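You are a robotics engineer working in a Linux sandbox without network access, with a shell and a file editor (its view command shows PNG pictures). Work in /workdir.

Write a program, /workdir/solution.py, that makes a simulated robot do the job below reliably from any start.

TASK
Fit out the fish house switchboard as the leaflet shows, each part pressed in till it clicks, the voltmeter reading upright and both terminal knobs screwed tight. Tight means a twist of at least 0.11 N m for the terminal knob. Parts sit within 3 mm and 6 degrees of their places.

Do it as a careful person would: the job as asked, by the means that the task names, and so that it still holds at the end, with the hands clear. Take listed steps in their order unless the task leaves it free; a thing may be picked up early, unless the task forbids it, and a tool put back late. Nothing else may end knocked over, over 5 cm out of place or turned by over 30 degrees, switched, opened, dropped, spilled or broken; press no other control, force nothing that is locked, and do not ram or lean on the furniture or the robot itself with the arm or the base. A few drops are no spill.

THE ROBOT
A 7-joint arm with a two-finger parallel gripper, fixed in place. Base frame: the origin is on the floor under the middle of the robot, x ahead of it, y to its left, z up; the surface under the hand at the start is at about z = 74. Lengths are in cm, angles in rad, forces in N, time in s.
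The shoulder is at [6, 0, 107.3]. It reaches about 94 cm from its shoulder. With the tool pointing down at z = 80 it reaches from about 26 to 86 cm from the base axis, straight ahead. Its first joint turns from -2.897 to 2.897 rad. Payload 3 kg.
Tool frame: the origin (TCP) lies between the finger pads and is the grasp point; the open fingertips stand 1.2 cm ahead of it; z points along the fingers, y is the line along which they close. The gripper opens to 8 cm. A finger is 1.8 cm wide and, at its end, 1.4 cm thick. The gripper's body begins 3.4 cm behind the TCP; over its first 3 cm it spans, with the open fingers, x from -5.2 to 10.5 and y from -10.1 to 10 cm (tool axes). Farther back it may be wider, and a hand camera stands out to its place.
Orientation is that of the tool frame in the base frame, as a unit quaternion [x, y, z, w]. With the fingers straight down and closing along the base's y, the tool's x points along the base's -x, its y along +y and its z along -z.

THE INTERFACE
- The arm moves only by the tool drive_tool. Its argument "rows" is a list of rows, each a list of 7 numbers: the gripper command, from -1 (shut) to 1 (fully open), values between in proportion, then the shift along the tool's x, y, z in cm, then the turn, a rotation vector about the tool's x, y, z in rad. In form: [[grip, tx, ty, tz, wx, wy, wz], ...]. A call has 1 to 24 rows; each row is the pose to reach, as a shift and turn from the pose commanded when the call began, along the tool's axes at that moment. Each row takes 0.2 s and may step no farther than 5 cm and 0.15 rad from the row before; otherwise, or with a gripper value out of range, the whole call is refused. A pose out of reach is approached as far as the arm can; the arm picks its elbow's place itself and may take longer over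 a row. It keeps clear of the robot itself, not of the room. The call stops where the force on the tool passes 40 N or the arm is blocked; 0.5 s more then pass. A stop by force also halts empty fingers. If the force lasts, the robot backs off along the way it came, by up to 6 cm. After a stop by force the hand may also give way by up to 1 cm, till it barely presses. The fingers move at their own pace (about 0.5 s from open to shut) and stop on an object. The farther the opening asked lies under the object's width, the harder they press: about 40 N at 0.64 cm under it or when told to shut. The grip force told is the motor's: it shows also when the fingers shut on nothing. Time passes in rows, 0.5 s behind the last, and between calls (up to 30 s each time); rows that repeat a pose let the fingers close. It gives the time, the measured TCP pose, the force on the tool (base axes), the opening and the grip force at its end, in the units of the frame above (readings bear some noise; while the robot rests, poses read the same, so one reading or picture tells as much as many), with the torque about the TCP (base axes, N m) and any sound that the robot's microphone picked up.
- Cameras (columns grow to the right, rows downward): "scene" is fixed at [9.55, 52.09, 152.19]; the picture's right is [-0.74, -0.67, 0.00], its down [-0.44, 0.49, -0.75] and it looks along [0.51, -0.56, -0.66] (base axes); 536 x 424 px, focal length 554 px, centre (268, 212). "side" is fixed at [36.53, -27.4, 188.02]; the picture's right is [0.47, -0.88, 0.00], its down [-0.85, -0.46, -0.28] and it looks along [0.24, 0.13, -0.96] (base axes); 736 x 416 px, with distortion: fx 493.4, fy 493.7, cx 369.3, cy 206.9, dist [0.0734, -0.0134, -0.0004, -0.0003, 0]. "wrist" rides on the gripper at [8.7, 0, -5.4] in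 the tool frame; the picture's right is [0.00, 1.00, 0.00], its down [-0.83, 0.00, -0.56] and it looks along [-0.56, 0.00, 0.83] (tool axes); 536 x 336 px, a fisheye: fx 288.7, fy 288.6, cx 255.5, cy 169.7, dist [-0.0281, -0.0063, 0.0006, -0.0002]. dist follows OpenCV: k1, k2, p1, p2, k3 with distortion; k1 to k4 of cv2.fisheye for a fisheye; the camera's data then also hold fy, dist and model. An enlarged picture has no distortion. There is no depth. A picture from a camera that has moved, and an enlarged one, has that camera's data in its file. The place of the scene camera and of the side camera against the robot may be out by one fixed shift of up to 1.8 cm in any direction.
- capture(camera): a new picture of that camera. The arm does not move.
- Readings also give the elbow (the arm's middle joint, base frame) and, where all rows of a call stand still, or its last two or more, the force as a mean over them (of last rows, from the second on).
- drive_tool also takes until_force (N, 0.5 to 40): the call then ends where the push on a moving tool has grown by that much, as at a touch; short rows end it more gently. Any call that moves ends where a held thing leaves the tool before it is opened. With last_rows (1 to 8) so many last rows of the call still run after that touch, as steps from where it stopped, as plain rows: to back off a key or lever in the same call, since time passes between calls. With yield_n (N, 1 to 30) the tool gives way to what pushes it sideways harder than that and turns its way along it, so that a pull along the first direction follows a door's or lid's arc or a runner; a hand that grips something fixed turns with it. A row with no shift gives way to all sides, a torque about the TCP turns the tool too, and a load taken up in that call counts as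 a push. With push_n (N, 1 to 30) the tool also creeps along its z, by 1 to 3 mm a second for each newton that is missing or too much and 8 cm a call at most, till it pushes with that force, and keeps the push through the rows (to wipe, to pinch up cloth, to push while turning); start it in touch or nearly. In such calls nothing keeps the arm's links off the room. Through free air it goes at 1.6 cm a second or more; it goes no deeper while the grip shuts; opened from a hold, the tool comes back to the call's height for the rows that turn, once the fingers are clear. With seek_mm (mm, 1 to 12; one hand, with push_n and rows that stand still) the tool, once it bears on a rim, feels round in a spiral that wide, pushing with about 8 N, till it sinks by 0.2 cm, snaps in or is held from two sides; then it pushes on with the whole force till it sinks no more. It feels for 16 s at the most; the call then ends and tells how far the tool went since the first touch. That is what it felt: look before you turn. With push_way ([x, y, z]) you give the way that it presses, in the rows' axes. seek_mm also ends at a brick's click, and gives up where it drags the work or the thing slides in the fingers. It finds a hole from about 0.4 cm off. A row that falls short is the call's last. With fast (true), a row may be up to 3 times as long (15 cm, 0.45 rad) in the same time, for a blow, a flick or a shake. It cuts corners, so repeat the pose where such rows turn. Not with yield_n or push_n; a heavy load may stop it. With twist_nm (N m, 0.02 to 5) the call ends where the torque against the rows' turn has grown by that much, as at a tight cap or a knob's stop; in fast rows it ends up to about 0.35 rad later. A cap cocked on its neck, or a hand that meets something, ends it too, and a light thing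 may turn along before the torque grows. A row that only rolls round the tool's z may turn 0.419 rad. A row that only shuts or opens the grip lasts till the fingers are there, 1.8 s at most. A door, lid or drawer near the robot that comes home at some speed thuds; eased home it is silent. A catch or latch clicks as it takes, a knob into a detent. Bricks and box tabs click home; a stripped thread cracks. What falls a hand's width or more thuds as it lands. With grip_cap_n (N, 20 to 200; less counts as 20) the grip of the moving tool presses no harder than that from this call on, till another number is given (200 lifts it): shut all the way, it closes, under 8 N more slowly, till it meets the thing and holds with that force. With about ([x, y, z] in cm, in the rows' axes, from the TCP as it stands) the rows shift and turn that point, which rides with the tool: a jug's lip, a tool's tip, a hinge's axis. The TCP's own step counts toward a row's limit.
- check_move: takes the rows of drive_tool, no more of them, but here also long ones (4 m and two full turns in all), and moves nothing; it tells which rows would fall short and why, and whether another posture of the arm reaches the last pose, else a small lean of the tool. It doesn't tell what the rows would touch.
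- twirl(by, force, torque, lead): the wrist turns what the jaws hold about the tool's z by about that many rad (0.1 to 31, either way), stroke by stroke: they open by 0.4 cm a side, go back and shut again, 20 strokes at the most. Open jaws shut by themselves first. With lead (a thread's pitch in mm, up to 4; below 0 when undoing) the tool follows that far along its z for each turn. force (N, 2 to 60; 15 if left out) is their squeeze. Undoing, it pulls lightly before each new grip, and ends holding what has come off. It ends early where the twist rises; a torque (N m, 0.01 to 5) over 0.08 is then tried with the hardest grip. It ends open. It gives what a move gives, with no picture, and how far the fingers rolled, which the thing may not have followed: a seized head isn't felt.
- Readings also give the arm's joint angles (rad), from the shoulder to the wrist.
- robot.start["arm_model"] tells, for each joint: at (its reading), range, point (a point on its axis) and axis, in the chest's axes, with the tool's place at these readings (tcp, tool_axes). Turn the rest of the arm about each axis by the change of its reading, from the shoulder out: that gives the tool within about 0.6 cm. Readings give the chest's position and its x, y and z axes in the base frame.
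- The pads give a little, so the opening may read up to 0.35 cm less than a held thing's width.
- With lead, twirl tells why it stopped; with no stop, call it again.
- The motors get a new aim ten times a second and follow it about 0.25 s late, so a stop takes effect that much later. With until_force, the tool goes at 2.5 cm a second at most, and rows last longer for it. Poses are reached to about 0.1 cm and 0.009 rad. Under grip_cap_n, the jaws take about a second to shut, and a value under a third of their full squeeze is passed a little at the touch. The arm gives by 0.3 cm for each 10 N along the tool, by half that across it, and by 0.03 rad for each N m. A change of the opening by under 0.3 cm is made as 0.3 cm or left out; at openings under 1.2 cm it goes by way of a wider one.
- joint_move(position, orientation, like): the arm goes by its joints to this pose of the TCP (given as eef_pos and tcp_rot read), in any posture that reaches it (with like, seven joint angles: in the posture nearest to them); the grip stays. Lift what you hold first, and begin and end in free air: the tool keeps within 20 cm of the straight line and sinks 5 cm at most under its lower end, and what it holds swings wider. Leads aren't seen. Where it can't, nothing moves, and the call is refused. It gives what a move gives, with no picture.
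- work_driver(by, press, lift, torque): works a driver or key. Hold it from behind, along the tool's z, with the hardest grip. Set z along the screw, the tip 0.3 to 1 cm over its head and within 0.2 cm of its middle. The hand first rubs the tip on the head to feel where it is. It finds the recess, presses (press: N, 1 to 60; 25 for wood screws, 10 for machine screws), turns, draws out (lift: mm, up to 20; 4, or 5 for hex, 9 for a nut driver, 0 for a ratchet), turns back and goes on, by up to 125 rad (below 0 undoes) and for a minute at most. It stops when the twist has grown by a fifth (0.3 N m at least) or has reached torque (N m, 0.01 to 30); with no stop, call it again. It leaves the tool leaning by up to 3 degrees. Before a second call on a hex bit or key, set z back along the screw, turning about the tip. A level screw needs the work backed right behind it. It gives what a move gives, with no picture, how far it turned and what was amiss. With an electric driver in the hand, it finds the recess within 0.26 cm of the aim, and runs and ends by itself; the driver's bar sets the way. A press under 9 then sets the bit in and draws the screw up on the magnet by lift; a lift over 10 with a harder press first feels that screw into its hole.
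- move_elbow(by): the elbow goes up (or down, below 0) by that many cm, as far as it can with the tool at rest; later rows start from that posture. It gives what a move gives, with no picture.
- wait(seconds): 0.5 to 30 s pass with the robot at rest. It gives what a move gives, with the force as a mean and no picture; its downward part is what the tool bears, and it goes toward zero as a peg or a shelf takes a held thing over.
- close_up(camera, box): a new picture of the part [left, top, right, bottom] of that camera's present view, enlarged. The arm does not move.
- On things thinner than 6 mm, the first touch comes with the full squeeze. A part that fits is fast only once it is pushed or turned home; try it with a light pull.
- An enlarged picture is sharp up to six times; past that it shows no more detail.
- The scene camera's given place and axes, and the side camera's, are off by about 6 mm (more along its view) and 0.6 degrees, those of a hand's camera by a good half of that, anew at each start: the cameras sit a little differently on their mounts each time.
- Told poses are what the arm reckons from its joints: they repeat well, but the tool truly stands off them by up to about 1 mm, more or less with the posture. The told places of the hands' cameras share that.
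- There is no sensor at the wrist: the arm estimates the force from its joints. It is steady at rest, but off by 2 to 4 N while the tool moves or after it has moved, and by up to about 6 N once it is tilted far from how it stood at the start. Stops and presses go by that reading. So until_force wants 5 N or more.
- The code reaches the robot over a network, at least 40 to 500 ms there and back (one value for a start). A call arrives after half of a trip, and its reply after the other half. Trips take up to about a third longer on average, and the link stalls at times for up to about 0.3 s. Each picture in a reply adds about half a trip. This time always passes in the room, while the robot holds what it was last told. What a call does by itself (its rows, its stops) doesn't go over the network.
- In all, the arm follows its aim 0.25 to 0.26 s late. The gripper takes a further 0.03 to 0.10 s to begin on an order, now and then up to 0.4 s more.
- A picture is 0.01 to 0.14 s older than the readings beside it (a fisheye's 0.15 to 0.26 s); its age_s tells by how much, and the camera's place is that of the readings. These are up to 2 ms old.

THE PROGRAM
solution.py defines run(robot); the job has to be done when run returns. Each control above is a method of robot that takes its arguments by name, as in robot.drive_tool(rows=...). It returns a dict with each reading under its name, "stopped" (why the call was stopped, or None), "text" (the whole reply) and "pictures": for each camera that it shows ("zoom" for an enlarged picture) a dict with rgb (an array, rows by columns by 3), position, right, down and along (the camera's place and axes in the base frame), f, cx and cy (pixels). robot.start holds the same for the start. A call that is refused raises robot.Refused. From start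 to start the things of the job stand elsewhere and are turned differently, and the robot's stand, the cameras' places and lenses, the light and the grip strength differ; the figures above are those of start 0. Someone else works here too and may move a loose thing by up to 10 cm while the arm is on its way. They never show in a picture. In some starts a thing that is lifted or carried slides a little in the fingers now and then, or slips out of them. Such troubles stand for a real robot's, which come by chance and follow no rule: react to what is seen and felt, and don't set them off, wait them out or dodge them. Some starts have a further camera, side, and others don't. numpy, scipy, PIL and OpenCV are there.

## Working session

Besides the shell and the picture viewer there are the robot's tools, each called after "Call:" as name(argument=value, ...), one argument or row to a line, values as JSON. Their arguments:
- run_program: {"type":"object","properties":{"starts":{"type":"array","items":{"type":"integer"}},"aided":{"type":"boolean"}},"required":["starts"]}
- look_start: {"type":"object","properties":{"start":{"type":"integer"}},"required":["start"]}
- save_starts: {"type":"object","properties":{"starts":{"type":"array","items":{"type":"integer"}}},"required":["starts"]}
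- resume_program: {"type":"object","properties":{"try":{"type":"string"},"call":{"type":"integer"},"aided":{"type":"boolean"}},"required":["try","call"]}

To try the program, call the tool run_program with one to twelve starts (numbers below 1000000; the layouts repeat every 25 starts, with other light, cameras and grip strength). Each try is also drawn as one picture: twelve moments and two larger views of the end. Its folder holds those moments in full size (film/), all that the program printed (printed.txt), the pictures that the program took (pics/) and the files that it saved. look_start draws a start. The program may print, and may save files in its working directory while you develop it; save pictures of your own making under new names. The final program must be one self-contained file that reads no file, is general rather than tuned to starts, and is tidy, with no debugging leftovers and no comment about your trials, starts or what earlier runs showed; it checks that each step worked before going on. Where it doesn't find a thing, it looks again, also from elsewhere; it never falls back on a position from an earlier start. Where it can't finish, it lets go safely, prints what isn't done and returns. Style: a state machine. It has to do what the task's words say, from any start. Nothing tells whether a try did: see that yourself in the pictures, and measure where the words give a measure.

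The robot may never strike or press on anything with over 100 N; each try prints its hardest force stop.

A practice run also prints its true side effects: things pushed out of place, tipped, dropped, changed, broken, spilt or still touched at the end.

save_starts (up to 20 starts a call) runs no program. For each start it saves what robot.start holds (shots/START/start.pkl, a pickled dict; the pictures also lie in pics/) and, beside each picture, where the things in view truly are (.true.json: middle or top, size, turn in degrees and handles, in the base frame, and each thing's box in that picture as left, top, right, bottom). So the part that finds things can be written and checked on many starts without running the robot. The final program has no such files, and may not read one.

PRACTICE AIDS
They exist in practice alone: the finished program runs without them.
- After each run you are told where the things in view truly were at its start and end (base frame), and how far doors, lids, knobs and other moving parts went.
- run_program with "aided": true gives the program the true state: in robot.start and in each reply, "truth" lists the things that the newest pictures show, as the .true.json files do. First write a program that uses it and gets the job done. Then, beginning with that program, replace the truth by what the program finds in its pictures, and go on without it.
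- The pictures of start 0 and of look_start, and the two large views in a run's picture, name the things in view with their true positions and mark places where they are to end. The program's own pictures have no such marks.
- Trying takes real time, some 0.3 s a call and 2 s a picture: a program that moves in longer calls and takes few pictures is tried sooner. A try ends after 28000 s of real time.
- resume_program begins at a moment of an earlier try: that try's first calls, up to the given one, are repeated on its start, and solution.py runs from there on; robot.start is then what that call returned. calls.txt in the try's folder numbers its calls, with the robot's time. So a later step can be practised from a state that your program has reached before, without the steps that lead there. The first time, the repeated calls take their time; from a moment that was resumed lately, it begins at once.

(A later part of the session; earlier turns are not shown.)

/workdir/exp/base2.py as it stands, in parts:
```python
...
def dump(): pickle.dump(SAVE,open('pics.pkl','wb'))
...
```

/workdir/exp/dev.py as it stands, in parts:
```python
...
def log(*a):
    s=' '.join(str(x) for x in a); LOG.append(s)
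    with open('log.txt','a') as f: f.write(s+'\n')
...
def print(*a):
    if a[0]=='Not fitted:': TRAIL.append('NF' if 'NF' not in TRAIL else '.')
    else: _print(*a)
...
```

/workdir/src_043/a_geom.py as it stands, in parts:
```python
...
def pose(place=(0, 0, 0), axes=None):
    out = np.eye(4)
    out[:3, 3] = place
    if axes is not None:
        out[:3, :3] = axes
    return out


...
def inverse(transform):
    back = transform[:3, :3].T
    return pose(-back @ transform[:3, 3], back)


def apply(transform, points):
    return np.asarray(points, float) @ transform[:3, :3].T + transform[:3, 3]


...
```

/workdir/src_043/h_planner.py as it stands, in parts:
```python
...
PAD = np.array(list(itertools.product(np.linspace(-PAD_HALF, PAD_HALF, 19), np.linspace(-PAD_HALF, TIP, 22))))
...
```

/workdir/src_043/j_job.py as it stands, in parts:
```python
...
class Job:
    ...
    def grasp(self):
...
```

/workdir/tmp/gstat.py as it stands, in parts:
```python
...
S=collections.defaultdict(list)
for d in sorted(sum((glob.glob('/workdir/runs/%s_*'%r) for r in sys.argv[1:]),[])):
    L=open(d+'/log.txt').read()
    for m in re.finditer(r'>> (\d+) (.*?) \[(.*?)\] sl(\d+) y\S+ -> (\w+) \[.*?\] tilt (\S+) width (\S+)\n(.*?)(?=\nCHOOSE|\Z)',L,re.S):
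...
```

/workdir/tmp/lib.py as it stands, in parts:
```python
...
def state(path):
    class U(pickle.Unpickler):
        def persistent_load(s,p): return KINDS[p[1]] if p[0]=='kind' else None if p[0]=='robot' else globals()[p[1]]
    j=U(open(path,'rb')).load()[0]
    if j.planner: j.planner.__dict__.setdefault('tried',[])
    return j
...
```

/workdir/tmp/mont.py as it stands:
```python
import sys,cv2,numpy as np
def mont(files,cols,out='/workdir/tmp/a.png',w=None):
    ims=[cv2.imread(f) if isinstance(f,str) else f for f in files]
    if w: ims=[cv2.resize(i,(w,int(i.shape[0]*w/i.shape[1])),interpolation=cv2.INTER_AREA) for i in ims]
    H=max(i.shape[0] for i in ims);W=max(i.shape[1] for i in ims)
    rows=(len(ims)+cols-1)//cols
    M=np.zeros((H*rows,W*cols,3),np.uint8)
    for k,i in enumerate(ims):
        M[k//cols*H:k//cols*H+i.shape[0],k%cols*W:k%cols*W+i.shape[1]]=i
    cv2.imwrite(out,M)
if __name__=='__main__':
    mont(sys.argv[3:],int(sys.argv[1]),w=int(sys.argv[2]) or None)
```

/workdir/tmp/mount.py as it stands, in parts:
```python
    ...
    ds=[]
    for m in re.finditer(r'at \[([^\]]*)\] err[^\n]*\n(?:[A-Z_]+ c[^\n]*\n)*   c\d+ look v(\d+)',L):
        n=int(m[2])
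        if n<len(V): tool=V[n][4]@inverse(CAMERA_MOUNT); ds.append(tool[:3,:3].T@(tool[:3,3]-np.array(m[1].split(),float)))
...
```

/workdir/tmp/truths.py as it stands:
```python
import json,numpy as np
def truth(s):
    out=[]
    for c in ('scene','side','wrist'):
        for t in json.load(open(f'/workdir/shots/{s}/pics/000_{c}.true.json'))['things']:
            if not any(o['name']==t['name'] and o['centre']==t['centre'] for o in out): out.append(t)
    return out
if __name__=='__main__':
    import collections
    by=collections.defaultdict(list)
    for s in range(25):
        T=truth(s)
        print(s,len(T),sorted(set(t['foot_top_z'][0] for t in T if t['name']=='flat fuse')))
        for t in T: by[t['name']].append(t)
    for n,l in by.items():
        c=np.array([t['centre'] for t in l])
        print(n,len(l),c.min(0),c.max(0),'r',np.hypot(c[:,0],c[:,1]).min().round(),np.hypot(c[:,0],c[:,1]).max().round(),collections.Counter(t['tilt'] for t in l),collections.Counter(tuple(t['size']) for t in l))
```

```bash
cd /workdir/tmp && cat > gstat2.py <<'E'
from lib import *
import re,collections
R=[]
for d in sorted(sum((glob.glob('/workdir/runs/%s_*'%r) for r in sys.argv[1:]),[])):
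    L=open(d+'/log.txt').read()
    for m in re.finditer(r'>> (\d+) (\w+ fuse) \[(.*?)\] sl(\d+) y\S+ -> (\w+) \[.*?\] tilt (\S+) width (\S+)\nAPPROACH c(\d+)(.*?)(?=\nCHOOSE|\Z)',L,re.S):
        if not 25<int(m[4])<135 or '\nGRASP' not in m[9]: continue
        g=m[9].split('\nGRASP')[1]; g=re.split(r'\n[A-Z_]+ c',g)[0]; ws=[float(w) for w in re.findall(r' w (\S+)',g)]
        f=d+'/st_%04d_approach.pkl'%int(m[8])
        if not os.path.exists(f): continue
        t=state(f).transfer; P=t.part; T=t.grasp.tool
        loc=inverse(P.pose)[:3,:3]@T[:3,1]
        if abs(P.pose[2,1])<0.9: continue
        ang=np.degrees(np.arctan2(abs(loc[2]),abs(loc[0])))
        # contact patch of the pads at the fuse's mid thickness, in the fuse's frame along "ahead"
        ahead=np.cross(Z,T[:3,1]); ahead*=np.sign(ahead@P.pose[:3,2]+1e-9)
        pts=apply(T,np.c_[PAD[:,0],0*PAD[:,0],PAD[:,1]]); pts=pts[pts[:,2]<P.floor+0.42]
        s=(pts-P.middle)@ahead
        R.append((round(ang/10)*10,round(s.min(),1),round(s.max(),1),int(m[6]),min(ws),d.split('/')[-1].replace('start',''),m[8],t.onto))
pickle.dump(R,open('g2.pkl','wb'))
S=collections.defaultdict(list)
for r in R: S[(r[0],r[1],r[2])].append(r)
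for k in sorted(S): v=S[k]; w=np.array([x[4] for x in v]); print(*k,'t',sorted({x[3] for x in v}),'n',len(v),'fail',(w<0.25).sum(),'w',np.unique(w.round(1)))
E
python gstat2.py 035 036 040 042 043 2>&1 | tail -70; cat tfp_after.txt
```

```text
0 -1.0 0.8 t [6] n 6 fail 0 w [1.8]
0 -0.9 0.9 t [0] n 1 fail 0 w [1.8]
0 -0.8 1.0 t [6] n 1 fail 0 w [1.8]
0 -0.4 1.4 t [6] n 2 fail 0 w [1.8]
0 -0.4 1.5 t [-12, 12] n 18 fail 1 w [0.  1.8]
0 -0.3 1.6 t [-6, 6] n 15 fail 0 w [1.8]
0 -0.2 1.6 t [0] n 125 fail 4 w [0.  1.8]
0 -0.1 1.7 t [-6, 6] n 19 fail 0 w [1.8]
0 -0.0 1.3 t [18] n 7 fail 0 w [1.8]
0 -0.0 1.8 t [-12, 12] n 14 fail 0 w [1.8]
0 0.1 1.2 t [-24, 24] n 8 fail 0 w [1.8]
0 0.1 1.4 t [18] n 6 fail 0 w [1.8]
0 0.1 1.9 t [6] n 1 fail 0 w [1.8]
0 0.2 1.3 t [-24, 24] n 3 fail 0 w [1.8]
0 0.2 2.1 t [6] n 1 fail 0 w [1.8]
0 0.3 1.1 t [50] n 333 fail 0 w [1.8]
10 -0.9 0.9 t [0] n 1 fail 0 w [1.7]
10 -0.1 0.7 t [18] n 1 fail 0 w [2.]
20 -0.9 0.9 t [0] n 4 fail 0 w [1.8 2. ]
20 -0.8 1.0 t [-6] n 1 fail 0 w [1.8]
30 -1.6 0.2 t [0] n 1 fail 0 w [0.4]
30 -0.9 0.9 t [0] n 3 fail 0 w [1.7 2.  2.2]
30 -0.8 1.0 t [-6, 6] n 4 fail 0 w [1.8 2.1 2.2]
30 -0.8 1.1 t [-12] n 1 fail 0 w [2.1]
40 -1.1 0.8 t [-12] n 1 fail 0 w [1.8]
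40 -0.9 0.9 t [0] n 3 fail 0 w [2.2 2.3]
40 -0.8 1.0 t [-6, 6] n 4 fail 0 w [2.2 2.3]
40 -0.6 0.5 t [24] n 2 fail 1 w [0.  1.8]
40 -0.6 0.8 t [18] n 2 fail 0 w [2.2]
50 -1.5 0.3 t [6] n 1 fail 0 w [2.3]
50 -1.1 0.8 t [-12] n 1 fail 0 w [1.8]
50 -0.9 0.9 t [0] n 5 fail 0 w [2.3]
50 -0.8 1.0 t [6] n 1 fail 0 w [2.3]
50 -0.6 0.5 t [24] n 1 fail 1 w [0.]
50 -0.4 0.4 t [32] n 1 fail 0 w [2.]
60 -1.1 0.8 t [-12] n 3 fail 2 w [0.  1.8]
60 -1.0 0.8 t [-6, 6] n 3 fail 0 w [1.8 2.2 2.3]
60 -0.9 0.9 t [0] n 4 fail 0 w [2.2 2.3]
60 -0.8 1.0 t [-6, 6] n 2 fail 0 w [2.3]
70 -0.9 0.9 t [0] n 1 fail 0 w [1.8]
70 -0.8 1.1 t [-12] n 3 fail 0 w [1.8]
80 -1.0 0.8 t [-6, 6] n 4 fail 0 w [1.8]
80 -0.9 0.9 t [0] n 6 fail 0 w [1.8]
80 -0.8 1.0 t [6] n 4 fail 0 w [1.8]
80 -0.6 0.8 t [18] n 2 fail 0 w [0.5 1.7]
90 -1.7 0.2 t [0] n 2 fail 0 w [1.7 1.8]
90 -1.1 0.8 t [12] n 1 fail 0 w [1.8]
90 -1.0 0.8 t [-6, 6] n 7 fail 0 w [1.8]
90 -0.9 0.9 t [0] n 7 fail 0 w [1.8]
90 -0.8 0.6 t [18] n 1 fail 0 w [1.8]
90 -0.8 1.0 t [-6, 6] n 6 fail 0 w [1.8]
90 -0.8 1.1 t [-12] n 2 fail 0 w [1.7 1.8]
90 -0.6 0.5 t [-24, 24] n 2 fail 0 w [1.1 1.8]
90 -0.6 0.8 t [18] n 2 fail 0 w [1.8]
90 -0.5 0.6 t [24] n 1 fail 0 w [1.8]
53
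51 v51 blue fuse z80.3 sl4; 51 v102 red knob z80.5 sl8; 51 v168 voltmeter z79.6 sl61; 51 v801 voltmeter z79.7 sl61; 51 v801 USB charger z79.5 sl54; 51 v801 relay z81.3 sl0; 51 v813 blue rocker z79.8 sl12; 51 v827 red rocker z79.7 sl36; 51 v836 USB charger z79.6 sl55; 51 v868 voltmeter z79.6 sl61; 51 v868 USB charger z79.5 sl55; 57 v41 red fuse z80.3 sl3; 57 v81 black knob z80.4 sl1; 57 v95 USB charger z79.6 sl56; 57 v98 USB charger z79.6 sl56; 57 v98 blue rocker z80.6 sl67; 57 v152 power outlet z79.3 sl62; 57 v368 blue rocker z79.8 sl8; 57 v377 red rocker z79.4 sl83; 62 v59 yellow fuse z80.3 sl5; 62 v88 red knob z80.4 sl3; 62 v121 power outlet z77.7 sl0; 62 v478 blue rocker z79.7 sl8; 62 v488 red rocker z79.7 sl13; 53 v51 fuse cover z80.1 sl1; 53 v58 red knob z80.4 sl8; 53 v295 power outlet z79.3 sl55; 53 v307 lamp z78.6 sl2; 53 v316 relay z81.2 sl1; 53 v342 blue rocker z79.4 sl83;
```

```bash
cd /workdir && wc -l src/*.py && cat tmp/dev.sh && cat exp/dev.py
```

```text
   201 src/a_geom.py
   204 src/b_models.py
   360 src/c_vision.py
   107 src/d_arm.py
   154 src/e_hand.py
   209 src/f_room.py
   267 src/g_finding.py
   319 src/h_planner.py
   151 src/i_scout.py
   428 src/j_job.py
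  2400 total
cd /workdir; cat src/*.py exp/dev.py > solution.py; for l in "$@"; do echo "$l" >> solution.py; done; python -m pyflakes solution.py 2>/dev/null | head; python -c "import ast;ast.parse(open('solution.py').read())"


# ================= dev harness =================
import pickle, time, io, traceback, os
np.set_printoptions(precision=2,suppress=True,linewidth=200)
LOG=[]; DEV={'calls':0,'pics':0,'views':[],'t':0}
def log(*a):
    s=' '.join(str(x) for x in a); LOG.append(s)
    with open('log.txt','a') as f: f.write(s+'\n')
class Pk(pickle.Pickler):
    def persistent_id(s,o):
        if isinstance(o,Kind): return ('kind',KINDS.index(o))
        if isinstance(o,Spy): return ('robot',0)
        if isinstance(o,type) and globals().get(o.__name__) is o and o.__module__==Job.__module__: return ('cls',o.__name__)
def unpk(path,robot):
    class U(pickle.Unpickler):
        def persistent_load(s,p): return KINDS[p[1]] if p[0]=='kind' else robot if p[0]=='robot' else globals()[p[1]]
    return U(open(path,'rb')).load()
class Spy:
    def __init__(s,r): s.r=r; s.start=r.start; s.Refused=r.Refused
    def __getattr__(s,n):
        def call(**k):
            try: r=getattr(s.r,n)(**k)
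            except s.r.Refused as e: log('   REFUSED',n,e,str(k)[:300]); raise
            DEV['calls']+=1; DEV['t']=r.get('time_s',DEV['t'])
            if 'truth' in r: DEV['truth']=r['truth']
            if n=='drive_tool': DEV['last']='%d%s'%(len(k['rows']),'u' if 'until_force' in k else '')
            return r
        return call
def wrap(cls,name,after):
    old=getattr(cls,name) if cls else globals()[name]
    def new(*a,**k):
        out=old(*a,**k); after(out,*a,**k); return out
    if cls: setattr(cls,name,new)
    else: globals()[name]=new
_drive=Hand.drive
def drive(h,path,**o):
    path=list(path); out=_drive(h,path,**o); r=h.reply
    log('   c%d t%.0f rows %s'%(DEV['calls'],r['time_s'],DEV.get('last')),'at',h.pose[:3,3],'err',h.pose[:3,3]-path[-1][:3,3],'%.1f'%np.degrees(np.linalg.norm(as_six(inverse(path[-1])@h.pose)[3:])),'F',h.force,'w',h.opening,*(['M',np.array(r['ft_torque'])] if h.force[2]>8 else []),r.get('heard',''),'STOP '+out if out else '')
    return out
Hand.drive=drive
def _look(v,h,*a,**k):
    DEV['views'].append((DEV['calls'],None,v.f,v.centre,v.told,v.opening,h.lens.seating,h.lens.gains)); v.n=DEV['pics']; DEV['pics']+=1
    log('   c%d look v%d'%(DEV['calls'],v.n),*a)
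wrap(Hand,'look',_look)
wrap(Hand,'twirl',lambda o,h,*a: log('   c%d twirl'%DEV['calls'],h.pose[:3,3],o,{k:v for k,v in h.reply.items() if k in('fingers rolled','strokes','heard','ft_torque')}))
def pdesc(p): return None if p is None else '%s %s sl%.0f y%.0f'%(p.kind.name,p.middle,p.slant,heading(p.pose[:3,2] if 20<p.slant<160 else p.pose[:3,0]))
wrap(None,'recognise',lambda o,v,room,m,*a: log('    recognise at',m,'->',pdesc(o)))
wrap(None,'calibrate',lambda o,l,room,*a: log('    cal',as_six(l.seating)*[1,1,1,57,57,57],room.board[:3,3],round(heading(room.board[:3,0]),2),round(o,2)))
wrap(None,'find_leaflet',lambda o,v,room: log('    leaflet',None if o is None else ((inverse(room.board)@o)[:3,3],round(heading((inverse(room.board)@o)[:3,0]),1))))
def _settle(o,v,k,g,*a): DEV['settle']=o[1]
wrap(None,'settle',_settle)
wrap(Scout,'look_again',lambda o,s,p: log('    look_again',pdesc(p),'->',pdesc(o),'%.2f'%DEV['settle']))
wrap(None,'seen_in_hand',lambda o,v,k,h: log('    in hand',apply(o[0],k.middle)-apply(h,k.middle),np.degrees(as_six(o[0]@inverse(h))[3:]),'%.2f'%o[1]))
def _refine(o,solids,views,g,*a,**k):
    if solids is BOARD or solids is RACK: log('    %s fit'%('board' if solids is BOARD else 'rack'),o[1].values[:3],'%.2f'%np.degrees(o[1].values[5]),'%.2f len %.0f'%(o[1].support,o[1].length),o[0][:3,3])
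wrap(None,'refine',_refine)
wrap(Pilot,'route',lambda o,p,g,*a: o is None and log('    NO ROUTE to',g[:3,3]))
def _probe(o,j,tool,offs): log('    probe ->',o,(inverse(j.transfer.goal)[:3,:3]@(j.hand.pose-tool)[:3,3]))
wrap(Job,'probe',_probe)
def _swing(o,h,t,q,*a): log('   c%d t%.0f swing'%(DEV['calls'],h.reply['time_s']),'at',h.pose[:3,3],'err',h.pose[:3,3]-t[:3,3],'q',h.joints.round(1),'dq %.2f'%np.abs(q-h.joints).max(),'w',h.opening,h.reply.get('heard',''),h.reply['stopped'] or '')
wrap(Hand,'swing_to',_swing)
def _press(o,j): log('    press ->',o.name)
wrap(Job,'press',_press)
TRAIL=[]
class Stop(Exception): pass
def spy_state(st):
    name=st.name.lower(); old=getattr(Job,name)
    def new(j):
        if st in (State.CHOOSE,State.SURVEY) or st in SAVE_AT:
            r=j.hand.reply; j.hand.reply={k:v for k,v in r.items() if k!='pictures'}
            with open('st_%04d_%s.pkl'%(DEV['calls'],name),'wb') as f: Pk(f).dump((j,st.name))
            pickle.dump(DEV['views'],open('views.pkl','wb'))
        if st is State.CHOOSE and len(j.room.fitted)>=STOP_AFTER: raise Stop
        log('%s c%d t%.0f cpu%.0f'%(st.name,DEV['calls'],DEV['t'],time.process_time()))
        out=old(j)
        if st is State.CHOOSE and j.transfer and out is State.APPROACH:
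            t=j.transfer; log('  >>',len(j.room.fitted),pdesc(t.part),'->',t.onto,t.goal[:3,3],'tilt %.0f'%np.degrees(np.arcsin(t.grasp.tool[2,0])),'width',t.grasp.width)
        if st is State.CHECK: TRAIL.append('[%d]'%len(j.room.fitted) if j.is_fast else 'LOOSE@%d'%DEV['calls'])
        if st is State.CARRY: TRAIL.append(j.transfer.onto[:2])
        if out in (State.PUT_BACK,State.RECOVER,State.PRESS_ON_TOP) or (out is State.FINISH and len(j.room.fitted)<18) or (out is State.SURVEY and st not in (State.SURVEY,State.CALIBRATE)): TRAIL.append('%s>%s@%d'%(st.name,out.name,DEV['calls']))
        return out
    setattr(Job,name,new)
SAVE_AT=(State.ALIGN,State.APPROACH,State.SCREW); STOP_AFTER=99; FIRST=0; RESUME=None
for st in State:
    if st is not State.DONE: spy_state(st)
_print=print
def print(*a):
    if a[0]=='Not fitted:': TRAIL.append('NF' if 'NF' not in TRAIL else '.')
    else: _print(*a)
def run(robot):
    spy=Spy(robot); t0=time.time()
    STEPS[:]=STEPS[FIRST:]+STEPS[:FIRST]
    try:
        if RESUME:
            job,st=unpk(RESUME,spy); DEV['calls']=int(RESUME.split('st_')[-1][:4]); job.run(State[st])
        else: Job(spy).run()
    except Stop: pass
    except Exception: print(traceback.format_exc()[-400:]); log(traceback.format_exc())
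    pickle.dump(DEV['views'],open('views.pkl','wb'))
    import re
    print(re.sub(r'(?:(?:be|ra|bo) )+',lambda m:str(len(m[0])//3) ,' '.join(TRAIL)).replace('] ',']')); print('calls',DEV['calls'],'pics',DEV['pics'],'t',DEV['t'],'cpu %.0f real %.0f'%(time.process_time(),time.time()-t0))
```

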